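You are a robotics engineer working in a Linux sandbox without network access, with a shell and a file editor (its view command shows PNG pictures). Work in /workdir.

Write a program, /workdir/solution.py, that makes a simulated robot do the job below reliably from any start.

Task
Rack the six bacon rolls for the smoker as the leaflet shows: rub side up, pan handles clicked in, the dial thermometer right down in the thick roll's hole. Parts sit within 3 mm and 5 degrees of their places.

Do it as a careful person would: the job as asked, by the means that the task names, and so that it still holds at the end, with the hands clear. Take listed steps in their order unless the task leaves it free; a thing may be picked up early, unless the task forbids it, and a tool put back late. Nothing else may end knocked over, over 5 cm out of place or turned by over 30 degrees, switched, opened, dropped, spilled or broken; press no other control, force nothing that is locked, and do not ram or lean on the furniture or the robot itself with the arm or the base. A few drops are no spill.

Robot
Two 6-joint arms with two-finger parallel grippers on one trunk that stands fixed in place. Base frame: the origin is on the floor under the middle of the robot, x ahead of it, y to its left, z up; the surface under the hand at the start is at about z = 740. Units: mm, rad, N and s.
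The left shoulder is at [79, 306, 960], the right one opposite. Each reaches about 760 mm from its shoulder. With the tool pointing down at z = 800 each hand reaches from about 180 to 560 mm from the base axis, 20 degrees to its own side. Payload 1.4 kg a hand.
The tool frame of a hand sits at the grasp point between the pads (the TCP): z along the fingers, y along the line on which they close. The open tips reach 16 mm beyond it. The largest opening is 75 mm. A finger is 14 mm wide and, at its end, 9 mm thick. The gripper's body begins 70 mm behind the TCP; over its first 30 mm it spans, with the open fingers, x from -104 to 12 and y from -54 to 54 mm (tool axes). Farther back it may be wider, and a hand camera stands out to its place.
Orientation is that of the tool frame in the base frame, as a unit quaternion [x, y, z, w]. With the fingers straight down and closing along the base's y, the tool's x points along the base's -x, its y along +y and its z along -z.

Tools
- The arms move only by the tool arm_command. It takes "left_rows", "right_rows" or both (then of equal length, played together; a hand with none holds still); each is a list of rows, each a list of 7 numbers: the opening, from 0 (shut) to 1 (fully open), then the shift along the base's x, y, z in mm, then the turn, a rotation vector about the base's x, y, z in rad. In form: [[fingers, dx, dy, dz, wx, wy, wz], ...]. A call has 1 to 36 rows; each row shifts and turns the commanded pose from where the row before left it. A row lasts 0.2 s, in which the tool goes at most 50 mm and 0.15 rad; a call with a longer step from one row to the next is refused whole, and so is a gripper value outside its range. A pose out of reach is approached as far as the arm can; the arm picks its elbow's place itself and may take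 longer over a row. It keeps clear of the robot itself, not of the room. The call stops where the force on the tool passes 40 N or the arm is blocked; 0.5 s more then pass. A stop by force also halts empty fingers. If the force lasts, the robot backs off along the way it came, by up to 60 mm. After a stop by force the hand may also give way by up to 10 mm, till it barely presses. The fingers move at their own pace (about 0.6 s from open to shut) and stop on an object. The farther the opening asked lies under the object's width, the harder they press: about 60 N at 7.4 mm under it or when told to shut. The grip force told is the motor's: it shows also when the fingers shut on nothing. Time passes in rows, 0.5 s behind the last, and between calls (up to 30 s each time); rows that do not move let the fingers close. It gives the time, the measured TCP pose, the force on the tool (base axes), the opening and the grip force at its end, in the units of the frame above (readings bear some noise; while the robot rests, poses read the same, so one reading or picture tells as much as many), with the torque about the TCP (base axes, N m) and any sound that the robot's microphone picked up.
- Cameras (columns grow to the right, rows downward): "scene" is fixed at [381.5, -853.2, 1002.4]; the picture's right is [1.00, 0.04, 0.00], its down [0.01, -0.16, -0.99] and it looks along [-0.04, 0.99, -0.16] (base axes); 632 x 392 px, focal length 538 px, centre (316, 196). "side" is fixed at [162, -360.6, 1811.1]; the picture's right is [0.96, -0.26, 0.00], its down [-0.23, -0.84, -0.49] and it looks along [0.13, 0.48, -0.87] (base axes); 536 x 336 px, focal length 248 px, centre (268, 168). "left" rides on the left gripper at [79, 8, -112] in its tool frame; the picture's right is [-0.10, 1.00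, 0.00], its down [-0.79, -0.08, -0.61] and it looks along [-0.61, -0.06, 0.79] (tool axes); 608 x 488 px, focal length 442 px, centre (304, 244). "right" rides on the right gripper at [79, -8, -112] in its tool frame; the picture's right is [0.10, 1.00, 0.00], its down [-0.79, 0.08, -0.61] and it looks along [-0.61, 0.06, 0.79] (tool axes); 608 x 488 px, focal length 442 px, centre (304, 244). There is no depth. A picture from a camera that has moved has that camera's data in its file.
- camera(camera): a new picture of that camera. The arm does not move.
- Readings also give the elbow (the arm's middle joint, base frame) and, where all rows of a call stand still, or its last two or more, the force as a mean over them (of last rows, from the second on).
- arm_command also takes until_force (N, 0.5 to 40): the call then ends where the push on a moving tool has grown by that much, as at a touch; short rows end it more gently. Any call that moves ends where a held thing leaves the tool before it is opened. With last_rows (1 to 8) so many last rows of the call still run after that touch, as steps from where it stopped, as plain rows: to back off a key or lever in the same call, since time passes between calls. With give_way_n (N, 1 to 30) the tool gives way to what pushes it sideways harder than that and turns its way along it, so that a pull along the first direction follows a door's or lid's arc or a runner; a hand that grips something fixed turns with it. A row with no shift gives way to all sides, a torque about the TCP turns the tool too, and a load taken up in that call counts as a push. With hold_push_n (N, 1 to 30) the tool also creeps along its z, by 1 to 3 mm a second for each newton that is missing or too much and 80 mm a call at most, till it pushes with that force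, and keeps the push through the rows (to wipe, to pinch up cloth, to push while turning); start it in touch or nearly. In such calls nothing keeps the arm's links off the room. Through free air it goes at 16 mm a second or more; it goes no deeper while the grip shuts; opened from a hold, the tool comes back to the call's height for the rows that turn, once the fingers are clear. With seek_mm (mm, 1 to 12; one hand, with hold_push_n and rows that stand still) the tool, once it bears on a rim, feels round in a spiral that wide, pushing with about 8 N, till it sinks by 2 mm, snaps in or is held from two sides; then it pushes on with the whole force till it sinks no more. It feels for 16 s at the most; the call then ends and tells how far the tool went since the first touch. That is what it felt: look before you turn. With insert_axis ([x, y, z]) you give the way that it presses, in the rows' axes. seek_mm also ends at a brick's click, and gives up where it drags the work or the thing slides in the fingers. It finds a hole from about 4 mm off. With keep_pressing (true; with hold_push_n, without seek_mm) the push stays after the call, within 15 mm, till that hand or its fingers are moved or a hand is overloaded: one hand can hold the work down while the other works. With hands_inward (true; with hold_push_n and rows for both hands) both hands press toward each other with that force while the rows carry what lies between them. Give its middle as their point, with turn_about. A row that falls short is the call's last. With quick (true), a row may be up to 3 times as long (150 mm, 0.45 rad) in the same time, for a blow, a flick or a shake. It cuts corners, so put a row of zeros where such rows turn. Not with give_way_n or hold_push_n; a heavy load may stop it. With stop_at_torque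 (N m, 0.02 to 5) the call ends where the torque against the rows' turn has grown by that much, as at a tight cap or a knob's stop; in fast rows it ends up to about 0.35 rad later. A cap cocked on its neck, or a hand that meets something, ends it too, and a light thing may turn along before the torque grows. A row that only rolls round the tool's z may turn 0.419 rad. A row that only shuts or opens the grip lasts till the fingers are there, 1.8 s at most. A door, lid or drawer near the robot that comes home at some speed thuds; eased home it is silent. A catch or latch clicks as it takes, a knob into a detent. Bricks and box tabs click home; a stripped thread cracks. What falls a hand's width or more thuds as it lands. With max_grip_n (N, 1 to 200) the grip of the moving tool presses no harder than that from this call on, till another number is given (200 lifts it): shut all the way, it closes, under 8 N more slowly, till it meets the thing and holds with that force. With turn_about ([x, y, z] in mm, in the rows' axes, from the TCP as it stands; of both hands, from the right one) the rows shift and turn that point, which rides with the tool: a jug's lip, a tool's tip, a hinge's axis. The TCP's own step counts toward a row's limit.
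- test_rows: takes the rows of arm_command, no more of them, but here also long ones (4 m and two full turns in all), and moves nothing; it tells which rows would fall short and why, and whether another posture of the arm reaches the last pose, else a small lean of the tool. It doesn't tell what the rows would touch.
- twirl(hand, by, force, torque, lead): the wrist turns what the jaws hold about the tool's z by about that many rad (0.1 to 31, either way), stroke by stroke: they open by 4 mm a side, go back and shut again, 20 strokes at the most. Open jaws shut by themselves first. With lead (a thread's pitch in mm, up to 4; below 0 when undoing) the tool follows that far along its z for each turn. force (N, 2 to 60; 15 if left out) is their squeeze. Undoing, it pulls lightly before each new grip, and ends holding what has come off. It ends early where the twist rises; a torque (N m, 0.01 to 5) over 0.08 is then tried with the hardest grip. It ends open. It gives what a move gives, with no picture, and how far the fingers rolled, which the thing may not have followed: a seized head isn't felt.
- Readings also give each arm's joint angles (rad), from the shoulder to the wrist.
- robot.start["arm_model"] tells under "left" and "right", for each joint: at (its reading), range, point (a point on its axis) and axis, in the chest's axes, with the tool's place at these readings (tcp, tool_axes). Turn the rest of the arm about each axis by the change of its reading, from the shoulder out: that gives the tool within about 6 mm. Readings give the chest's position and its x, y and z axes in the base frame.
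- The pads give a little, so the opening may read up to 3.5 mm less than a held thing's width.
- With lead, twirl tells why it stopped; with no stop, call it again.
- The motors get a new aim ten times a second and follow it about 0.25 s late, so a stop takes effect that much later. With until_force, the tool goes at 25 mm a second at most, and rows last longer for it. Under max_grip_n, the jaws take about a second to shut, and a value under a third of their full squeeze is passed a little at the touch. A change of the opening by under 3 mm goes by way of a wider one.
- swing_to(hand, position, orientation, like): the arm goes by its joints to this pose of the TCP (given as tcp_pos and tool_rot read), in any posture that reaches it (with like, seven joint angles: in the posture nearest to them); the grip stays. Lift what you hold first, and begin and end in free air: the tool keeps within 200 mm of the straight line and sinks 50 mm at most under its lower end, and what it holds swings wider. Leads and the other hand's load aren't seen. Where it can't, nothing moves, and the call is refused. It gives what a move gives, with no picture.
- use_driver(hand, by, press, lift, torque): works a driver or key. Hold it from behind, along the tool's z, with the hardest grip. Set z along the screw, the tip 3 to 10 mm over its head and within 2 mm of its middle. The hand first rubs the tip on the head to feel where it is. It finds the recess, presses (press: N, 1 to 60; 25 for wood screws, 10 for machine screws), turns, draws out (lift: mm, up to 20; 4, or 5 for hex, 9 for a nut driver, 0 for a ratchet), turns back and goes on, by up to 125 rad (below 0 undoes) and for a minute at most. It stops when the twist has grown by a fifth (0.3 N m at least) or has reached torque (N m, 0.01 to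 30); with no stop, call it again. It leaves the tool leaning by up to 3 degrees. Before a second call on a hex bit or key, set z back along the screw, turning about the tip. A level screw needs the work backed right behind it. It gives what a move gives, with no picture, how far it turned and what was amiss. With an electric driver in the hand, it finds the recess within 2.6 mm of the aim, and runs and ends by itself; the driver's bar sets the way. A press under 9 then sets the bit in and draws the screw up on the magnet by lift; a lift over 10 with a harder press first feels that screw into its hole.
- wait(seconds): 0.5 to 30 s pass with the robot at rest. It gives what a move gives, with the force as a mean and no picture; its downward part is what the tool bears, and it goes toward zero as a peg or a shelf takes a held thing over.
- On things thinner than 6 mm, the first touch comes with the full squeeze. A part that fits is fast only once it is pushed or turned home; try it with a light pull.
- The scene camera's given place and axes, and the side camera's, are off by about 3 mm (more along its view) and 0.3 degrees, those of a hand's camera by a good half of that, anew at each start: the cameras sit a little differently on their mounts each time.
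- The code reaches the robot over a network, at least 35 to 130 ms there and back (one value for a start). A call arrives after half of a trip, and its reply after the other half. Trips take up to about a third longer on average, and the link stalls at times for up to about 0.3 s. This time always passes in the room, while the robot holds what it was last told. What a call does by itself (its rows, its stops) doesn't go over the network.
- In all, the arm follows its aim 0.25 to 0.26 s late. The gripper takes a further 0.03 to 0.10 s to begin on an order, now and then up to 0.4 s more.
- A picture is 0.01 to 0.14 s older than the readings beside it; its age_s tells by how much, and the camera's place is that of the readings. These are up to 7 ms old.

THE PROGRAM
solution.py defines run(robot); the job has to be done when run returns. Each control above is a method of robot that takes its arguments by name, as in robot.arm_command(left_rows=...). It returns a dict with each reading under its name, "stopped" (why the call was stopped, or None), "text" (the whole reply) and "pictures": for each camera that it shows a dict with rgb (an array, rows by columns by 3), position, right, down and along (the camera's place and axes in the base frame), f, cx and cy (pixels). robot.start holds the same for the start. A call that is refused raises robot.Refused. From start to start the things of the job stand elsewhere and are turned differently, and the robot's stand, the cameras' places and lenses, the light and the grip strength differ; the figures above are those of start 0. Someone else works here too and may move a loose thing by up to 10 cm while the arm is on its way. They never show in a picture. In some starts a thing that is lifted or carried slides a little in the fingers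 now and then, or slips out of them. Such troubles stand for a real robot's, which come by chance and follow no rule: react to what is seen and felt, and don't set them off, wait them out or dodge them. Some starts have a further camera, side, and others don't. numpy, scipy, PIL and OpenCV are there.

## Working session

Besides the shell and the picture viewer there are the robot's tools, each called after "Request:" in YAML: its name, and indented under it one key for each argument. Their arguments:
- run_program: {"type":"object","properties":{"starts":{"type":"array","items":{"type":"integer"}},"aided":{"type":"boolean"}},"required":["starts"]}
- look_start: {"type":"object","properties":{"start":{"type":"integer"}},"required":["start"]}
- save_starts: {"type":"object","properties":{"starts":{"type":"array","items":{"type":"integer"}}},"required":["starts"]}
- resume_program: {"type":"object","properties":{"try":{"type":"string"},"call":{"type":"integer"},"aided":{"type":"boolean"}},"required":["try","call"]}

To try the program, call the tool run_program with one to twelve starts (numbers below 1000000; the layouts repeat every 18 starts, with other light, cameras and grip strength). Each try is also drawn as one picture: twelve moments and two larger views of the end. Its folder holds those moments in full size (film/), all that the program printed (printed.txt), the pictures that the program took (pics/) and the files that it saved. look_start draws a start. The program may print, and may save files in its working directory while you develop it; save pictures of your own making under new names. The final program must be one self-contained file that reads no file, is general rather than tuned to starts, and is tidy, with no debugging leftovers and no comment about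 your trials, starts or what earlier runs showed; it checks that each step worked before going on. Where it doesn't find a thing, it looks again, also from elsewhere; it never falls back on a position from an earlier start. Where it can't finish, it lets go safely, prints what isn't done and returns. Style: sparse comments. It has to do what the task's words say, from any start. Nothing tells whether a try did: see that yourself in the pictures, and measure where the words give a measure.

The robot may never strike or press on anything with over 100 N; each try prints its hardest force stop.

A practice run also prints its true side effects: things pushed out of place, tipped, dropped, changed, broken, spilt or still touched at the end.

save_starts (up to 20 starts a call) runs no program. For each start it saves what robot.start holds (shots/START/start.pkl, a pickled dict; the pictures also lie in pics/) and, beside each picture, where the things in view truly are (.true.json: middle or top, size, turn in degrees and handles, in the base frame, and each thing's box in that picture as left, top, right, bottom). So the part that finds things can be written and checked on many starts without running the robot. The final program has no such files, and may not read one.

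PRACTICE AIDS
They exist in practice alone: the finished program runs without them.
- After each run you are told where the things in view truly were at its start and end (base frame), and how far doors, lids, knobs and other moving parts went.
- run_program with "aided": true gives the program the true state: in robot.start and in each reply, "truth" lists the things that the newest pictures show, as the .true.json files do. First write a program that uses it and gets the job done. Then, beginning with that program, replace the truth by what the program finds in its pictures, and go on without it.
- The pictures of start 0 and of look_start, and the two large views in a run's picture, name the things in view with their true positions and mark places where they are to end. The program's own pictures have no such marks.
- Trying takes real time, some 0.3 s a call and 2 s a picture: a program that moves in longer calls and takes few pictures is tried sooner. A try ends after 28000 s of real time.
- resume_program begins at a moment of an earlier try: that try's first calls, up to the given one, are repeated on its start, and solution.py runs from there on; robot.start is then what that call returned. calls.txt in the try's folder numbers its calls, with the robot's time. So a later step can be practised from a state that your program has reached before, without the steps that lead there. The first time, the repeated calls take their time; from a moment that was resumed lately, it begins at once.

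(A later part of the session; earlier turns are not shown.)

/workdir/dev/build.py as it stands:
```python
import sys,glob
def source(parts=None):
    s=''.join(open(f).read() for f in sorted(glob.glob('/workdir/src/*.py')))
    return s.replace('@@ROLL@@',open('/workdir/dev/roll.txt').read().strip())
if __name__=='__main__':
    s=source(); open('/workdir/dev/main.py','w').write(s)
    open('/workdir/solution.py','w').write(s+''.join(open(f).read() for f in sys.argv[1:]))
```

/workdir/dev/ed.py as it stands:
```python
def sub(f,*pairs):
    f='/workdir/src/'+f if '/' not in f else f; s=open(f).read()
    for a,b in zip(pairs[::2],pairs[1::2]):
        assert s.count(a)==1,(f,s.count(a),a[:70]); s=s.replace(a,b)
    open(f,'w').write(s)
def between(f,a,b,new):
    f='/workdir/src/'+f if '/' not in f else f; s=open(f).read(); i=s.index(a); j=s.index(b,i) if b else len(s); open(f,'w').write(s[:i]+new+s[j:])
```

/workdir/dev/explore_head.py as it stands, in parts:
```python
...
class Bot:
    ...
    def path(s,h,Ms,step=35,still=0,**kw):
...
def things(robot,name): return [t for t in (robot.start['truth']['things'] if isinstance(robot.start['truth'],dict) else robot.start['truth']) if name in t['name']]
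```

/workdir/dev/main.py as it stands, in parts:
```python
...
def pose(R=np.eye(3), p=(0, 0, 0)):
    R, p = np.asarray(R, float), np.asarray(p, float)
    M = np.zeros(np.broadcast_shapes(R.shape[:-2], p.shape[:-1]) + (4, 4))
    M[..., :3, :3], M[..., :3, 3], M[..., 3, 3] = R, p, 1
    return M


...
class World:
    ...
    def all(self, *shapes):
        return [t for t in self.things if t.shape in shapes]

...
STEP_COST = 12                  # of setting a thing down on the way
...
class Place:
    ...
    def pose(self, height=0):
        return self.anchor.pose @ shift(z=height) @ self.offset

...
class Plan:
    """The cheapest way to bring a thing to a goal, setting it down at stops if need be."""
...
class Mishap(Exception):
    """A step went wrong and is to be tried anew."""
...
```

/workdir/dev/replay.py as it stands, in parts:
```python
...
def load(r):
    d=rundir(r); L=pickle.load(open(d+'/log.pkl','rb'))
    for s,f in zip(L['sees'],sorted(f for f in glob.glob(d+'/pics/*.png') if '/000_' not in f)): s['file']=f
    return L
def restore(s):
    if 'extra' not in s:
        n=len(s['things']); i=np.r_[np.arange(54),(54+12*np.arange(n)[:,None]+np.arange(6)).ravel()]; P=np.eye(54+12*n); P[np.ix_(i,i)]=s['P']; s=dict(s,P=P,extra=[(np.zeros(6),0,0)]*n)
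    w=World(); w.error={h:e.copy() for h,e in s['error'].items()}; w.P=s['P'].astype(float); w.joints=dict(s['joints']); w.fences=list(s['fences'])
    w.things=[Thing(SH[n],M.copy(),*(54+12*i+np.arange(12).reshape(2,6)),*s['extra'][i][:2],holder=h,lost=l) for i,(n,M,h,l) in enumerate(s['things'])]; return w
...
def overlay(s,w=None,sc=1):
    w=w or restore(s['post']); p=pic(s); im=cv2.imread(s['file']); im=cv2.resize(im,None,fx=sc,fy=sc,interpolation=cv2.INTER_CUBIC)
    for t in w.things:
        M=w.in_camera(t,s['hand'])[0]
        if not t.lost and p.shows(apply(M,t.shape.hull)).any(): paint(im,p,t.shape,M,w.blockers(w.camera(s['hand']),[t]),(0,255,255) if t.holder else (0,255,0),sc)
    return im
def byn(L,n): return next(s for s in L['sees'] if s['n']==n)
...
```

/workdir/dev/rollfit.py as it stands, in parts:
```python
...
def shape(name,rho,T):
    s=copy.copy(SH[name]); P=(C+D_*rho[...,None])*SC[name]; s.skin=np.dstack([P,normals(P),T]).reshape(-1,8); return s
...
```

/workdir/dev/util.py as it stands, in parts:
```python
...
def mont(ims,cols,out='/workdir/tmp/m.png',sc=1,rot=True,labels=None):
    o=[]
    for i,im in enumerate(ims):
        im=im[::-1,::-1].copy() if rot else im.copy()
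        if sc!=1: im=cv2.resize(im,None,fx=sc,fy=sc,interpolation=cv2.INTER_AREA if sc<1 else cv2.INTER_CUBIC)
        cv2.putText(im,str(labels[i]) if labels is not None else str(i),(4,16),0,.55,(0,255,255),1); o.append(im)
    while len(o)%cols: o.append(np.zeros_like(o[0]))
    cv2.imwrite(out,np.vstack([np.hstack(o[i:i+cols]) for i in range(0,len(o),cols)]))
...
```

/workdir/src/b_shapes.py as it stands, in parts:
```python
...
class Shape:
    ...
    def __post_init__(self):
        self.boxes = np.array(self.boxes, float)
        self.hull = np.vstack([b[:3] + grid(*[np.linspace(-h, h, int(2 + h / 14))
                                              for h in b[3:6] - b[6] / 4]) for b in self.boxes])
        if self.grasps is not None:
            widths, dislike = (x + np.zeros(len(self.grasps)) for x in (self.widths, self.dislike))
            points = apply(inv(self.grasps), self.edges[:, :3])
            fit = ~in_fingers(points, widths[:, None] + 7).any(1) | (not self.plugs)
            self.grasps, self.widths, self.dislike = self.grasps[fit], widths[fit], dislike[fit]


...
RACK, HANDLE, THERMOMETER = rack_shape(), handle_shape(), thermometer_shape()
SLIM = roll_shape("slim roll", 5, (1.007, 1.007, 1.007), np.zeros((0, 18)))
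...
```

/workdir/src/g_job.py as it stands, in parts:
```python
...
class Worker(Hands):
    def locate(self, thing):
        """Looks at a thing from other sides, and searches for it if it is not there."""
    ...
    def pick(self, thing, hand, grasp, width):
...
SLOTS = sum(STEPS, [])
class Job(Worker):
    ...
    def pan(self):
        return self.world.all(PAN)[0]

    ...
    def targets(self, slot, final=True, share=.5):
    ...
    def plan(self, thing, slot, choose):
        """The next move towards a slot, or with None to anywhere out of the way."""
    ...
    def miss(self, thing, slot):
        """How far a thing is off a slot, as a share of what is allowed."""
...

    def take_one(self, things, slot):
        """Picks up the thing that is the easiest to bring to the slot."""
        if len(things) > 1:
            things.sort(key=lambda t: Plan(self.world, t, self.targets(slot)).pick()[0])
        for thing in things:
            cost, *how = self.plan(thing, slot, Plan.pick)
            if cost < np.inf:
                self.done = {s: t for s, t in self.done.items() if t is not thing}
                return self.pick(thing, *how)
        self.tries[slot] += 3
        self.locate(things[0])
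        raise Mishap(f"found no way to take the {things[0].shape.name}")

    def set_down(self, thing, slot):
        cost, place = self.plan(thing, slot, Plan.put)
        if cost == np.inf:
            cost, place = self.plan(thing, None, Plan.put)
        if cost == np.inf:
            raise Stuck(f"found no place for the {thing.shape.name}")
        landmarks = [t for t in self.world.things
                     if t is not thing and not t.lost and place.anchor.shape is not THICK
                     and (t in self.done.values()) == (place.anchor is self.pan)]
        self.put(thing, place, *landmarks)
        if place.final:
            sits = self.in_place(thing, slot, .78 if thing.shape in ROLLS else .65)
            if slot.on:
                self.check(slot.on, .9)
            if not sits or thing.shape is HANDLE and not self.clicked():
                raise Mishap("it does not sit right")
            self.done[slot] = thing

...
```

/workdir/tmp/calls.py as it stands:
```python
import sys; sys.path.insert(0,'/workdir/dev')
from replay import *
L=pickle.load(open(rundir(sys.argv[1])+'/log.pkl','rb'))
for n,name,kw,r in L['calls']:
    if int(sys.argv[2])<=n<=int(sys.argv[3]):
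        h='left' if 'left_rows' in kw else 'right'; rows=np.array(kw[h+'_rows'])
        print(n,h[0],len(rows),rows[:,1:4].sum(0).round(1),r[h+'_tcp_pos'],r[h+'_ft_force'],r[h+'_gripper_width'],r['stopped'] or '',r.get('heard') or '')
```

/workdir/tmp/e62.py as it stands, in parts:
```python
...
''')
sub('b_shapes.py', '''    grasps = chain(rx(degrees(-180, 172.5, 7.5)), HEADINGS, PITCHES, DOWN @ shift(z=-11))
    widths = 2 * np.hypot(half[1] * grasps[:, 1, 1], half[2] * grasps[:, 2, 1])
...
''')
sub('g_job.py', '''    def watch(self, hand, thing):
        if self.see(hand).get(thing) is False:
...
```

View /workdir/tmp/m.png

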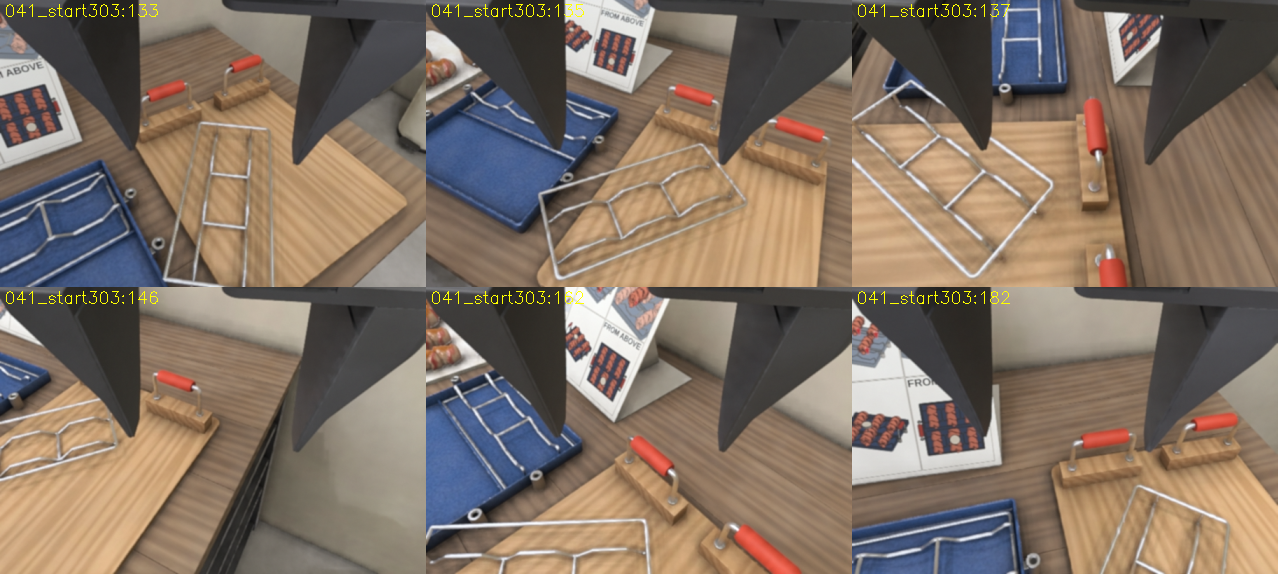

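```bash
cd /workdir && cat > tmp/t70.py <<'E'
import sys; sys.path.insert(0,'dev')
from replay import *
L=load('041_start303')
for n in (129,133,135):
    try: s=byn(L,n)
    except StopIteration: continue
    for t in s['truth']:
        if 'rack' in t['name'] and 'wire' in t['name']: print(n,{k:v for k,v in t.items() if k!='box'})
s=byn(L,135); im=cv2.imread(s['file']); cv2.imwrite('tmp/m.png',cv2.resize(im[150:420,120:500],None,fx=3,fy=3,interpolation=cv2.INTER_CUBIC))
E
python tmp/t70.py; cat tmp/drop2.py; python tmp/calls.py 041_start303 126 133 | cut -c1-250
```

```text
133 {'name': 'wire cradle rack', 'centre': [474.0, -8.0, 757.0], 'size': [242.0, 114.0, 27.0], 'yaw': -90.0, 'tilt': 0, 'foot_top_z': [744.0, 771.0]}
133 {'name': 'wire cradle rack', 'centre': [389.0, -254.0, 763.0], 'size': [242.0, 114.0, 27.0], 'yaw': -41.0, 'tilt': 180, 'foot_top_z': [750.0, 777.0]}
135 {'name': 'wire cradle rack', 'centre': [474.0, -8.0, 757.0], 'size': [242.0, 114.0, 27.0], 'yaw': -90.0, 'tilt': 0, 'foot_top_z': [744.0, 771.0]}
135 {'name': 'wire cradle rack', 'centre': [389.0, -254.0, 763.0], 'size': [242.0, 114.0, 27.0], 'yaw': -41.0, 'tilt': 180, 'foot_top_z': [750.0, 777.0]}

CHANCE = {RACK: .35, SLIM: .4, THICK: .5, THERMOMETER: 0, HANDLE: 0}
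_put2, _command = Job.put, Hands.command
def put2(self, t, p, *a):
    st = self.__dict__.setdefault('st', dict(n=0, rng=np.random.default_rng(int(self.robot.start['pictures']['left']['rgb'].sum()) % 100000)))
    st['armed'] = st['n'] < 7 and st['rng'].random() < CHANCE[t.shape]
    return _put2(self, t, p, *a)
def command(self, hand, steps, **k):
    st = self.__dict__.get('st'); t = self.world.held(hand)
    if st and st.get('armed') and t:
        st['armed'] = False
        if len(steps) > 9:
            st['n'] += 1; j = int(st['rng'].integers(3, min(len(steps) - 3, 32)))
            rows = [[0. if i < j else 1., *map(float, s)] for i, s in enumerate(steps[:j + 2])]
            self.take(self.robot.arm_command(**{hand + '_rows': rows})); self.fingers[hand] = 1.
            note('DROP', t.shape.name, self.world.where(t)[:3, 3]); self.world.hand_over(t, None); self.aim[hand], t.lost = self.reading(hand), True
            raise Mishap('dropped')
    return _command(self, hand, steps, **k)
Job.put, Hands.command = put2, command
127 r 2 [ 0.4 -0.4 -0.1] [456.0, -328.9, 773.5] [-0.5, 0.6, 0.2] 71.9  
128 r 1 [0. 0. 0.] [456.6, -328.6, 773.2] [1.5, 0.4, 4.2] 56.6  
129 r 9 [ 0.2  0.6 36.9] [457.0, -328.0, 807.8] [0.7, 0.2, -1.6] 56.6  
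131 r 32 [-115.1  289.5   92.5] [411.1, -238.5, 901.1] [0.2, -0.6, -0.6] 0.3 stopped in row 13 (right hand): the held thing left the tool; the commanded pose is now the measured one 
132 r 8 [-121.3   86.5  118.2] [289.2, -152.2, 1019.8] [2.3, 0.7, 1.3] 75.1  
```

```bash
cd /workdir && grep -E "^(WORK_ON|PICK|PUT|MISHAP|LOCATE|INSPECT|DROP|  =>|   #)" runs/041_start301/notes.txt | cut -c1-175 | sed -n 18,110p
```

```text
LOCATE rack1
PUT rack1 w=56.7 final=True at [472.  -60.2 743.9] z=[0.01, 0.42, -0.91] intool [ 5.1 -0.6 20.6]
  => off [-1.2 -1.6  0.   0.1  0.1  0.1]
WORK_ON near rack
PICK rack0 right w=58 at [ 452.1 -377.   750.3] z=[0.0, -0.0, -1.0] y=[-1.0, 0.01, -0.0]
PUT rack0 w=56.8 final=True at [351.7 -57.5 744.1] z=[0.0, -0.0, -1.0] intool [-0.5 -0.6 19.8]
  => off [-1.2  0.2  0.2  0.1 -0.1 -0.1]
INSPECT far rack
WORK_ON far right roll
PICK slim4 right w=43 at [326.8 185.8 767.7] z=[0.26, 0.12, -0.96] y=[0.01, 0.99, 0.13]
PUT slim4 w=41.9 final=True at [ 470.1 -138.5  775.9] z=[0.26, 0.12, -0.96] intool [ 0.7 -0.2 11.4]
DROP slim roll [443.3   0.9 841.8]
MISHAP dropped
  => off [-30.5 138.6  65.9  -0.5   1.2   0. ]
WORK_ON far right roll
LOCATE slim4
PICK slim4 right w=37 at [415.9  14.3 778.1] z=[0.01, 0.66, -0.75] y=[0.04, 0.75, 0.66]
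   #148 stopped in row 6 (right hand): the force on the tool changed by as much as was asked; the commanded pose now lies on the row's line, as far along as the tool got F [-0
MISHAP the hand met something
WORK_ON far right roll
PICK slim4 right w=37 at [415.9  15.1 779.5] z=[0.01, 0.68, -0.74] y=[0.03, 0.74, 0.68]
PUT slim4 w=41.5 final=False at [323.  207.7 774.7] z=[0.01, 0.56, -0.83] intool [-0.8 -0.6 10. ]
LOCATE slim4
  => off [ 1.7 -3.   0.4  9.1 -1.8  1.9]
WORK_ON far right roll
PICK slim1 left w=43 at [354.4 361.3 767.3] z=[0.42, 0.44, -0.79] y=[-0.81, 0.57, -0.11]
PUT slim1 w=41.9 final=True at [ 471.3 -138.8  775.9] z=[0.61, -0.1, -0.79] intool [ 0.8 -1.  11.2]
DROP slim roll [481.4 202.9 880.3]
MISHAP dropped
  => off [  0.1 341.8 104.6  -0.4   0.2  33.5]
WORK_ON far right roll
LOCATE slim1
PICK slim0 left w=41 at [468.7 260.7 766.9] z=[0.14, -0.61, -0.78] y=[-0.01, 0.79, -0.62]
MISHAP the hand met something
WORK_ON far right roll
PICK slim0 left w=41 at [468.7 260.6 767.1] z=[0.14, -0.61, -0.78] y=[-0.01, 0.79, -0.62]
MISHAP the hand met something
WORK_ON far right roll
PICK slim0 left w=40 at [469.1 260.4 767.1] z=[0.61, -0.56, -0.56] y=[-0.01, 0.7, -0.72]
MISHAP the hand met something
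WORK_ON far right roll
PICK slim0 left w=41 at [468.8 260.3 767.1] z=[0.26, -0.6, -0.76] y=[-0.01, 0.78, -0.62]
MISHAP the hand met something
WORK_ON far right roll
PICK slim0 left w=40 at [469.8 254.1 767.9] z=[0.56, -0.6, -0.56] y=[0.04, 0.7, -0.71]
   #237 stopped in row 5 (left hand): the force on the tool changed by as much as was asked; the commanded pose now lies on the row's line, as far along as the tool got F [1.8
MISHAP the hand met something
WORK_ON far right roll
PICK slim0 left w=41 at [470.7 253.9 767.5] z=[-0.05, -0.61, -0.79] y=[0.05, 0.79, -0.61]
MISHAP the hand met something
WORK_ON far right roll
PICK slim0 left w=40 at [478.3 242.  768.3] z=[0.02, -0.7, -0.72] y=[0.09, 0.71, -0.69]
MISHAP the hand does not get there
WORK_ON far right roll
PICK slim0 left w=40 at [478.1 242.1 768.5] z=[-0.11, -0.69, -0.71] y=[0.09, 0.71, -0.7]
MISHAP the hand met something
MISHAP out of reach
WORK_ON far right roll
PICK slim0 left w=39 at [478.6 241.9 768.2] z=[-0.12, -0.78, -0.61] y=[0.07, 0.61, -0.79]
   #275 stopped in row 5 (left hand): the force on the tool changed by as much as was asked; the commanded pose now lies on the row's line, as far along as the tool got F [-1.
MISHAP the hand met something
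WORK_ON far right roll
PICK slim0 left w=39 at [480.  241.9 767.9] z=[-0.12, -0.79, -0.6] y=[0.08, 0.6, -0.8]
MISHAP the hand met something
MISHAP out of reach
```

```bash
cd /workdir && cat src/a_base.py | sed -n 1,208p
```

```text
"""Racks six bacon rolls in the drip pan, sets the thermometer and clicks in the handles.

Known shapes are matched to the hand cameras' pictures. A Kalman filter turns the matches into
poses of the things and into corrections of the arms' readings. Units: mm, rad, N.
"""
import itertools
import re
from collections import Counter
from contextlib import suppress
from dataclasses import dataclass, field

import cv2
import numpy as np
from scipy.ndimage import gaussian_filter1d, maximum_filter1d
from scipy.spatial import ConvexHull
from scipy.spatial.transform import Rotation

TABLE = 740.0
SIDE = {"left": 1, "right": -1}
FULL_OPENING = 75.0


class Stuck(Exception):
    """The job cannot go on."""


# ---------------------------------------------------------------- poses (4 x 4, or stacks of them)

def pose(R=np.eye(3), p=(0, 0, 0)):
    R, p = np.asarray(R, float), np.asarray(p, float)
    M = np.zeros(np.broadcast_shapes(R.shape[:-2], p.shape[:-1]) + (4, 4))
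    M[..., :3, :3], M[..., :3, 3], M[..., 3, 3] = R, p, 1
    return M


def shift(x=0, y=0, z=0):
    return pose(p=(x, y, z))


def turn(axis, angle):
    i, j = (axis + 1) % 3, (axis + 2) % 3
    M = pose(p=np.zeros(np.shape(angle) + (3,)))
    M[..., i, i] = M[..., j, j] = np.cos(angle)
    M[..., j, i], M[..., i, j] = np.sin(angle), -np.sin(angle)
    return M


def rx(angle):
    return turn(0, angle)


def ry(angle):
    return turn(1, angle)


def rz(angle):
    return turn(2, angle)


def degrees(first, last, step):
    return np.radians(np.arange(first, last + step / 2, step))


def inv(M):
    R = M[..., :3, :3].swapaxes(-1, -2)
    return pose(R, -(R @ M[..., :3, 3:])[..., 0])


def apply(M, points):
    return points @ M[..., :3, :3].swapaxes(-1, -2) + M[..., None, :3, 3]


def chain(*stacks):
    """All products of one pose from each stack."""
    out = np.eye(4)[None]
    for stack in stacks:
        out = (out[:, None] @ np.reshape(stack, (-1, 4, 4))).reshape(-1, 4, 4)
    return out


def twist(v):
    v = np.array(v, float)
    return pose(Rotation.from_rotvec(v[..., 3:]).as_matrix(), v[..., :3])


def untwist(M):
    return np.concatenate([M[..., :3, 3], Rotation.from_matrix(M[..., :3, :3]).as_rotvec()], -1)


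def adjoint(M):
    R = M[:3, :3]
    return np.block([[R, np.cross(M[:3, 3], R.T).T], [np.zeros((3, 3)), R]])


def gap(A, B):
    """Distance and angle between two poses."""
    v = untwist(inv(A) @ B)
    return norm(v[..., :3]), norm(v[..., 3:])


def norm(v):
    return np.sqrt(np.einsum("...i,...i", v, v))


def unit(v):
    return v / np.maximum(norm(v), 1e-9)[..., None]


def ramp(x, low, high):
    return np.clip((x - low) / (high - low), 0, 1)


def grid(*axes):
    return np.array(list(itertools.product(*axes)), float)


def box_distance(points, boxes):
    """To the nearest box. A box is its middle, its half size and its corner radius."""
    out = abs(points[..., None, :] - boxes[:, :3]) - boxes[:, 3:6] + boxes[:, 6:]
    return (norm(np.maximum(out, 0)) + np.minimum(out.max(-1), 0) - boxes[:, 6]).min(-1)


def spread(*sigmas):
    return np.diag(np.square(np.hstack(sigmas), dtype=float))


# ---------------------------------------------------------------- the arms

DOWN = ry(np.pi)
JOINT_LOW = np.array([-2.58, -1.536, 0.58, -1.536, -1.536, -2.059])
JOINT_HIGH = np.array([2.58, 2.059, 3.054, 1.536, 1.536, 2.059])
WRIST_TO_TCP = (43.8, 0, 166.4)
TRUNK = np.array([(0, 0, TABLE, 148, 414, 108, 0)]
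                 + [(60, 300 * s, 930, 42, 42, 100, 30) for s in SIDE.values()])
CAMERA = {hand: pose(p=(79, 7.7 * s, -112.4)) @ rz(s * 0.0974) @ ry(-0.6585) @ rz(np.pi / 2)
          for hand, s in SIDE.items()}


def shoulder(hand):
    return np.array([60, 300 * SIDE[hand], 960.0])


def forward(hand, q):
    q = np.moveaxis(q, -1, 0)
    return (shift(*shoulder(hand)) @ rz(q[0]) @ shift(20) @ ry(q[1]) @ shift(z=264) @ ry(q[2])
            @ shift(-60, 0, 245) @ ry(q[3]) @ shift(z=73.9) @ rx(q[4]) @ rz(q[5])
            @ shift(*WRIST_TO_TCP))


def backward(hand, M):
    """Joint angles for tool poses; out of reach, the elbow's angle falls below its limit."""
    wrist = M[..., :3, 3] - M[..., :3, :3] @ WRIST_TO_TCP - shoulder(hand)
    q0 = np.arctan2(wrist[..., 1], wrist[..., 0])
    A = rz(-q0) @ M
    pitch = np.arctan2(A[..., 0, 2], A[..., 2, 2]) % (2 * np.pi)
    r = norm(wrist[..., :2]) - 20 - 73.9 * np.sin(pitch)
    z = wrist[..., 2] - 73.9 * np.cos(pitch)
    upper, fore = 264, np.hypot(245, 60)
    c = (r * r + z * z - upper ** 2 - fore ** 2) / (2 * upper * fore)
    bend = np.arccos(np.clip(c, -1, 1))
    q1 = np.arctan2(r, z) - np.arctan2(fore * np.sin(bend), upper + fore * np.cos(bend))
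    q2 = bend + np.arctan2(60, 245) - 100 * np.maximum(c - 1, 0)
    return np.stack([q0, q1, q2, pitch - q1 - q2, -np.arcsin(np.clip(A[..., 1, 2], -1, 1)),
                     np.arctan2(A[..., 1, 0], A[..., 1, 1])], -1)


def finger_back(z):
    return np.interp(-z, (-16, 30, 52), (-7, -50, -104))


def finger(opening, side, tip):
    """Points on one wedge-shaped finger, in the tool frame."""
    z = np.array([16, 9, 2, -5, -12, -19, -26, -33, -39, -45, -52, -70])
    back, thickness = finger_back(z), np.interp(-z, (-16, 0, 52), (tip, 9, 23))
    return np.vstack([np.c_[x, side * (opening / 2 + y), z] for y in (0 * z, thickness)
                      for x in (7 - np.minimum(z, 0) / 25, back, back / 2)])


def in_fingers(points, opening):
    """Whether points in the tool frame are in the way of the fingers or of the palm."""
    x, y, z = np.moveaxis(points, -1, 0)
    beside = (abs(y) > opening / 2) & (abs(y) < opening / 2 + 30)
    return (z < 19) & (x < 14) & (x > finger_back(z) - 8) & (beside | (z < -55))


def hand_points(hand, opening):
    palm = grid(np.linspace(-104, 12, 6), np.linspace(-56, 56, 6), [-70])
    wrist = np.vstack([grid((-104, -46, 12), (-56, 0, 56), (-100, -135)),
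                       grid((-89, -44, 1), (-45, 0, 45), (-170, -205))])
    camera = apply(CAMERA[hand], grid((-22, 0, 22), (-20, 0, 20), (-24, 4)))
    return np.vstack([finger(opening, 1, 9), finger(opening, -1, 9), palm, wrist, camera])


def joint_room(q):
    return np.minimum(q - JOINT_LOW, JOINT_HIGH - q).min(-1)


def allowed(hand, q):
    """Whether hand and wrist keep off the trunk, and the wrist off the table's things."""
    tools, points = forward(hand, q), hand_points(hand, 70)
    axes = rz(q[:, 0]) @ ry(q[:, 1:4].sum(1))
    wrist = apply(tools, -np.array([WRIST_TO_TCP]))
    wrist = np.hstack([wrist, wrist - 73.9 * axes[:, None, :3, 2]])
    out = (box_distance(wrist, TRUNK).min(1) > 62) & (wrist[:, 1, 2] > TABLE + 150)
    near = out & (tools[:, 0, 3] < 360)
    corners = points[ConvexHull(points).vertices]
    out[near] = box_distance(apply(tools[near], corners), TRUNK).min(1) > 21
    return out
```

```bash
cd /workdir && awk '/LOCATE slim1/{f=1} f' runs/041_start301/notes.txt | cut -c1-260 | head -24; cat > tmp/t71.py <<'E'
import sys; sys.path.insert(0,'dev')
from replay import *
L=load('041_start301')
ns=[s['n'] for s in L['sees'] if 178<s['n']<225]; print(ns)
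s=byn(L,ns[4])
for t in s['truth']: print({k:v for k,v in t.items() if k in('name','centre','yaw','tilt')})
w=restore(s['post'])
for t in w.things: print(t.shape.name,t.pose[:3,3],t.pose[2,:3],t.lost)
mont([overlay(byn(L,n))[:410] for n in ns[:9]],3,sc=.7,labels=[str(n) for n in ns[:9]])
E
python tmp/t71.py
```

```text
LOCATE slim1
 #192 l 2.3s pan 0.88/0.2, slim0 0.92/1.0, slim2 0.91/1.0*, thick 0.87/0.4, slim3 0.92/0.4, meatB 0.98/0.7, ther 0.91/0.7, rack1 0.97/0.4* (-0.6,-1.3,0.3;-1,1), slim1 0.85/1.0** (0.8,1.4,-0.3;0,3)
 #194 l 0.6s pan 0.90/0.2, slim0 0.94/0.9, slim1 0.86/1.0, slim2 0.92/1.0, thick 0.89/0.7, meatB 0.97/0.4, ther 0.88/0.7, rack1 0.97/0.2 (-0.4,-1.3,0.2;-0,1)
 #196 l 0.4s pan 0.95/0.6**, rack0 0.97/0.8, rackB 0.94/0.2, handle1 0.89/0.5, rack1 0.96/0.9
 #198 l 0.4s pan 0.94/0.8**, rack0 0.96/0.9, rackB 0.99/0.3, rack1 0.96/0.9
 #201 r 0.9s pan 0.94/0.7**, slim0 0.90/0.4, slim1 0.86/0.5 (0.7,1.1,0.2;0,3), slim2 0.87/0.6, thick 0.82/0.6, rack0 0.98/0.8, rack1 0.97/0.7
 #203 r 0.5s pan 0.96/0.6**, rack0 0.98/0.7, rackB 0.98/0.2, handle1 0.95/0.2, rack1 0.97/0.9
PICK slim0 left w=41 at [468.7 260.7 766.9] z=[0.14, -0.61, -0.78] y=[-0.01, 0.79, -0.62]
 #206 l 0.7s pan 0.82/0.3, slim0 0.93/1.0, slim1 0.86/0.5, slim2 0.87/0.2, thick 0.83/0.4, meatB 0.99/0.2, ther 0.87/0.2, rack1 0.93/0.3
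 #208 l 0.5s pan 0.70/0.2, slim0 0.93/1.0, slim1 0.73/0.4, meatB 0.98/0.1, rack1 0.91/0.2
MISHAP the hand met something
BACK_OFF 
WORK_ON far right roll
PICK slim0 left w=41 at [468.7 260.6 767.1] z=[0.14, -0.61, -0.78] y=[-0.01, 0.79, -0.62]
 #213 l 0.6s pan 0.81/0.3, slim0 0.92/1.0, slim1 0.81/0.5, slim2 0.85/0.2, thick 0.78/0.5 (2.3,-2.1,-0.5;-7,0), meatB 0.99/0.2, ther 0.80/0.2, rack1 0.94/0.4
 #215 l 0.4s pan 0.70/0.2, slim0 0.93/1.0, slim1 0.74/0.4, meatB 0.98/0.1, rack1 0.93/0.2
MISHAP the hand met something
BACK_OFF 
WORK_ON far right roll
PICK slim0 left w=40 at [469.1 260.4 767.1] z=[0.61, -0.56, -0.56] y=[-0.01, 0.7, -0.72]
 #220 l 0.7s slim0 0.86/0.9, slim1 0.79/0.3, ther 0.93/0.7
 #222 l 0.4s slim0 0.78/0.7, slim1 0.75/0.3, ther 0.84/0.6
MISHAP the hand met something
BACK_OFF 
[180, 182, 184, 188, 192, 194, 196, 198, 201, 203, 206, 208, 213, 215, 220, 222]
{'name': 'blue drip pan', 'centre': [415.0, -58.0, 755.0], 'yaw': -90.0, 'tilt': 0}
{'name': 'wire cradle rack', 'centre': [476.0, -54.0, 757.0], 'yaw': -90.0, 'tilt': 0}
{'name': 'wire cradle rack', 'centre': [353.0, -57.0, 757.0], 'yaw': -90.0, 'tilt': 0}
{'name': 'slim bacon roll', 'centre': [453.0, 219.0, 771.0], 'yaw': -93.0, 'tilt': 77}
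{'name': 'slim bacon roll', 'centre': [322.0, 266.0, 768.0], 'yaw': -94.0, 'tilt': 0}
{'name': 'slim bacon roll', 'centre': [318.0, 210.0, 771.0], 'yaw': 90.0, 'tilt': 39}
{'name': 'slim bacon roll', 'centre': [457.0, 178.0, 768.0], 'yaw': -93.0, 'tilt': 0}
{'name': 'slim bacon roll', 'centre': [461.0, 262.0, 768.0], 'yaw': -88.0, 'tilt': 0}
{'name': 'thick bacon roll', 'centre': [488.0, 369.0, 773.0], 'yaw': -101.0, 'tilt': 0}
{'name': 'dial meat thermometer', 'centre': [558.0, 174.0, 798.0], 'yaw': -91.0, 'tilt': 0}
{'name': 'red pan handle', 'centre': [556.0, -299.0, 795.0], 'yaw': 1.0, 'tilt': 0}
{'name': 'red pan handle', 'centre': [558.0, -449.0, 795.0], 'yaw': 1.0, 'tilt': 0}
{'name': 'white meat board', 'centre': [424.0, 265.0, 780.0], 'yaw': -91.0, 'tilt': 0}
{'name': 'rack board', 'centre': [421.0, -376.0, 758.0], 'yaw': -89.0, 'tilt': 0}
pan [413.73 -58.65 739.97] [-0. -0.  1.] False
slim roll [469.11 260.35 766.88] [-0.   -0.01  1.  ] False
slim roll [460.68 218.55 770.41] [-0.01  0.98  0.18] False
slim roll [463.64 176.49 766.7 ] [-0.   -0.02  1.  ] False
thick roll [499.31 366.24 772.06] [-0. -0.  1.] False
slim roll [330.15 268.28 767.48] [-0.   -0.02  1.  ] False
slim roll [322.79 211.2  773.38] [0.05 0.63 0.78] False
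meat board [431.48 264.34 739.97] [-0.  0.  1.] False
thermometer [563.67 169.4  837.74] [-0.02  0.02  1.  ] False
rack [352.17 -56.16 744.26] [-0.01 -0.    1.  ] False
handle [ 546.85 -454.24  824.81] [-0.01 -0.01  1.  ] False
rack board [ 410.92 -376.36  739.99] [-0. -0.  1.] False
handle [ 548.38 -303.38  825.91] [ 0. -0.  1.] False
rack [474.11 -57.98 743.65] [-0.01 -0.02  1.  ] False
```

View /workdir/tmp/m.png

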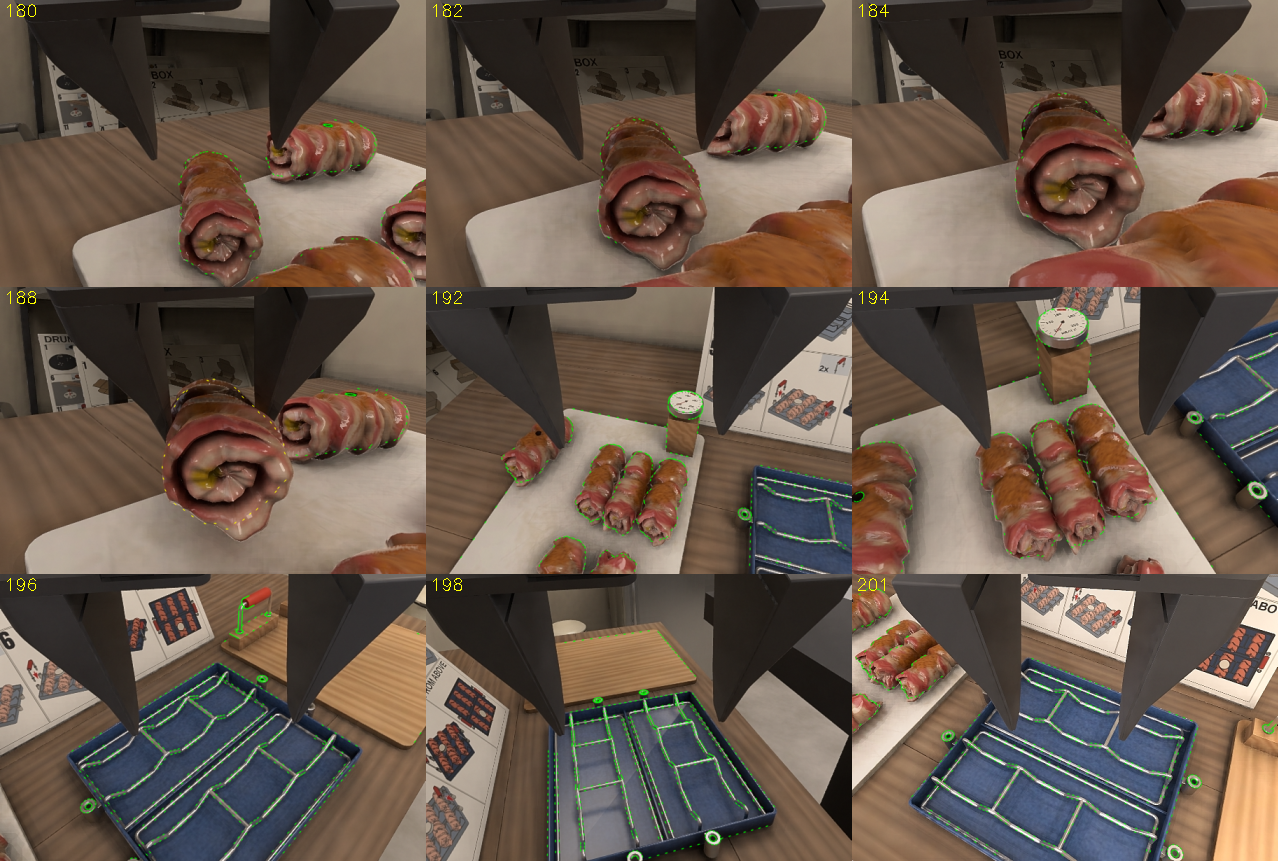

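```bash
cd /workdir && python tmp/calls.py 041_start301 204 224 | cut -c1-200
```

```text
204 r 16 [-104.2 -444.9    6.4] [258.9, -429.7, 1000.9] [0.8, -0.2, 1.1] 48.8  
205 l 12 [ 187.1 -121.1 -170.8] [447.0, 308.5, 829.8] [0.2, -0.6, 0.1] 55.3  
207 l 8 [  6.9 -26.9 -35.5] [453.8, 282.3, 794.1] [-1.0, -1.0, -0.2] 55.3  
209 l 6 [  4.2 -15.4 -19.3] [459.4, 265.9, 782.0] [-1.7, 2.0, 10.2] 54.9  
210 l 2 [-1.   0.6 -6.3] [459.1, 266.0, 780.4] [-1.5, 5.3, 22.5] 54.6  
211 l 9 [-7.7 30.7 39.6] [449.5, 296.9, 807.5] [-0.3, -0.3, -1.0] 55.4  
212 l 2 [-2.3 11.9 21.2] [446.0, 308.7, 827.6] [-0.4, -0.2, 0.0] 55.4  
214 l 8 [  8.1 -27.  -34.1] [454.6, 282.9, 795.7] [-0.8, 0.4, 0.8] 55.4  
216 l 6 [  3.4 -16.1 -20. ] [457.0, 270.4, 781.2] [-2.4, 6.9, 13.3] 54.9  
217 l 2 [ 0.9 -3.6 -5.3] [456.8, 269.7, 779.8] [-5.1, 10.3, 22.7] 54.9  
218 l 9 [-7.8 30.3 40.3] [450.7, 293.7, 809.3] [0.6, 0.1, -0.4] 55.5  
219 l 8 [-27.2  15.    4. ] [423.6, 307.4, 814.6] [-0.4, -0.6, 1.6] 48.0  
221 l 8 [ 20.8 -26.4 -29.6] [444.7, 281.4, 784.9] [-0.6, 0.3, 0.6] 48.0  
223 l 6 [ 11.3 -15.7 -15.8] [466.2, 267.4, 779.6] [-5.9, 1.5, 12.1] 47.4  
224 l 5 [-9.7 -1.3 -9.7] [466.1, 267.1, 777.9] [-9.4, 2.6, 21.2] 46.5  
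```

```bash
cd /workdir && cat dev/ed.py; for r in $(ls runs | cut -c1-3 | sort -u); do n=$(ls -d runs/${r}_* | wc -l); d=$(cat runs/${r}_*/notes.txt 2>/dev/null | grep -c '^DROP'); echo "$r n=$n inj=$d $(cat runs/${r}_*/printed.txt 2>/dev/null | grep -oE 'the [a-z ]+ slipped out' | sort | uniq -c | tr -s ' ' | tr '\n' ';')"; done | tail -32
```

```text
def sub(f,*pairs):
    f='/workdir/src/'+f if '/' not in f else f; s=open(f).read()
    for a,b in zip(pairs[::2],pairs[1::2]):
        assert s.count(a)==1,(f,s.count(a),a[:70]); s=s.replace(a,b)
    open(f,'w').write(s)
def between(f,a,b,new):
    f='/workdir/src/'+f if '/' not in f else f; s=open(f).read(); i=s.index(a); j=s.index(b,i) if b else len(s); open(f,'w').write(s[:i]+new+s[j:])
020 n=3 inj=2 
021 n=1 inj=0 
022 n=1 inj=0 
023 n=3 inj=0 
024 n=6 inj=0  1 the rack slipped out; 1 the thick roll slipped out;
025 n=4 inj=3 
026 n=7 inj=0  1 the slim roll slipped out;
027 n=3 inj=0 
028 n=3 inj=0 
029 n=4 inj=0  1 the rack slipped out;
030 n=6 inj=0 
031 n=5 inj=8 
032 n=6 inj=0  1 the rack slipped out; 2 the slim roll slipped out;
033 n=6 inj=0  1 the rack slipped out;
034 n=1 inj=0 
035 n=12 inj=0  5 the slim roll slipped out; 3 the thick roll slipped out;
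036 n=12 inj=0  2 the rack slipped out; 4 the slim roll slipped out;
037 n=1 inj=0 
038 n=1 inj=0 
039 n=1 inj=0 
040 n=1 inj=0 
041 n=8 inj=34  1 the rack slipped out;
```

```bash
cd /workdir && rm -rf tmp/src_041 && cp -r src tmp/src_041 && cat > tmp/e1.py <<'E'
import sys; sys.path.insert(0,'dev')
from ed import *
sub('b_shapes.py','''        if self.grasps is not None:
            widths, dislike =''','''        if self.grasps is None:
            # No finger gets under the pan or a board, however thin they are.
            self.boxes += (0, 0, -20, 0, 0, 20, 0)
        else:
            widths, dislike =''')
between('g_job.py','    def take_one(self','    def set_down(self','''    def take_one(self, things, slot):
        """Picks up the thing that is the easiest to bring to the slot."""
        if len(things) > 1:
            things.sort(key=lambda t: Plan(self.world, t, self.targets(slot)).pick()[0])
        least, best = np.inf, None
        for thing in things:
            cost, *how = self.plan(thing, slot, Plan.pick)
            if cost < least:
                least, best = cost, (thing, *how)
            if least < 2.5 * STEP_COST:
                break
        if not best:
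            self.tries[slot] += 3
            self.locate(things[0])
            raise Mishap(f"found no way to take the {things[0].shape.name}")
        self.done = {s: t for s, t in self.done.items() if t is not best[0]}
        self.pick(*best)

''')
E
python tmp/e1.py && cat > tmp/t72.py <<'E'
import sys; sys.path.insert(0,'dev')
from replay import *
def job_at(run,n):
    L=load(run); s=byn(L,n); j=Job.__new__(Job); j.world=restore(s['post']); j.done={}; j.tries=Counter(); j.world.edge=j.pan.pose[0,3]-215
    for slot in SLOTS:
        for t in j.world.all(slot.shape):
            if t not in j.done.values() and not t.lost and (slot.shape is not THERMOMETER) and j.miss(t,slot)<1.5: j.done[slot]=t
    return j
if __name__=='__main__':
  j=job_at('041_start301',203); slot=SLOTS[2]; print([s.name for s in j.done])
  for t in j.world.all(SLIM):
    t0=time.process_time(); d=Plan(j.world,t,j.targets(slot)).pick()[0]; r=j.plan(t,slot,Plan.pick)
    print(t.pose[:3,3],d,r[:2],(t.pose@r[2])[:3,2] if r[1] else '',round(time.process_time()-t0,1))
E
python tmp/t72.py
```

```text
['far rack', 'near rack']
[468.69 260.75 766.93] inf (inf, None)  9.6
[460.16 218.49 770.94] inf (inf, None)  1.2
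[463.15 176.57 767.47] inf (inf, None)  3.2
[329.74 268.14 767.5 ] inf (np.float64(32.40242322186922), 'left') [-0.02 -0.15 -0.99] 4.1
[322.5  211.05 773.44] inf (np.float64(99.39945784534608), 'left') [ 0.21 -0.28 -0.94] 2.7
```

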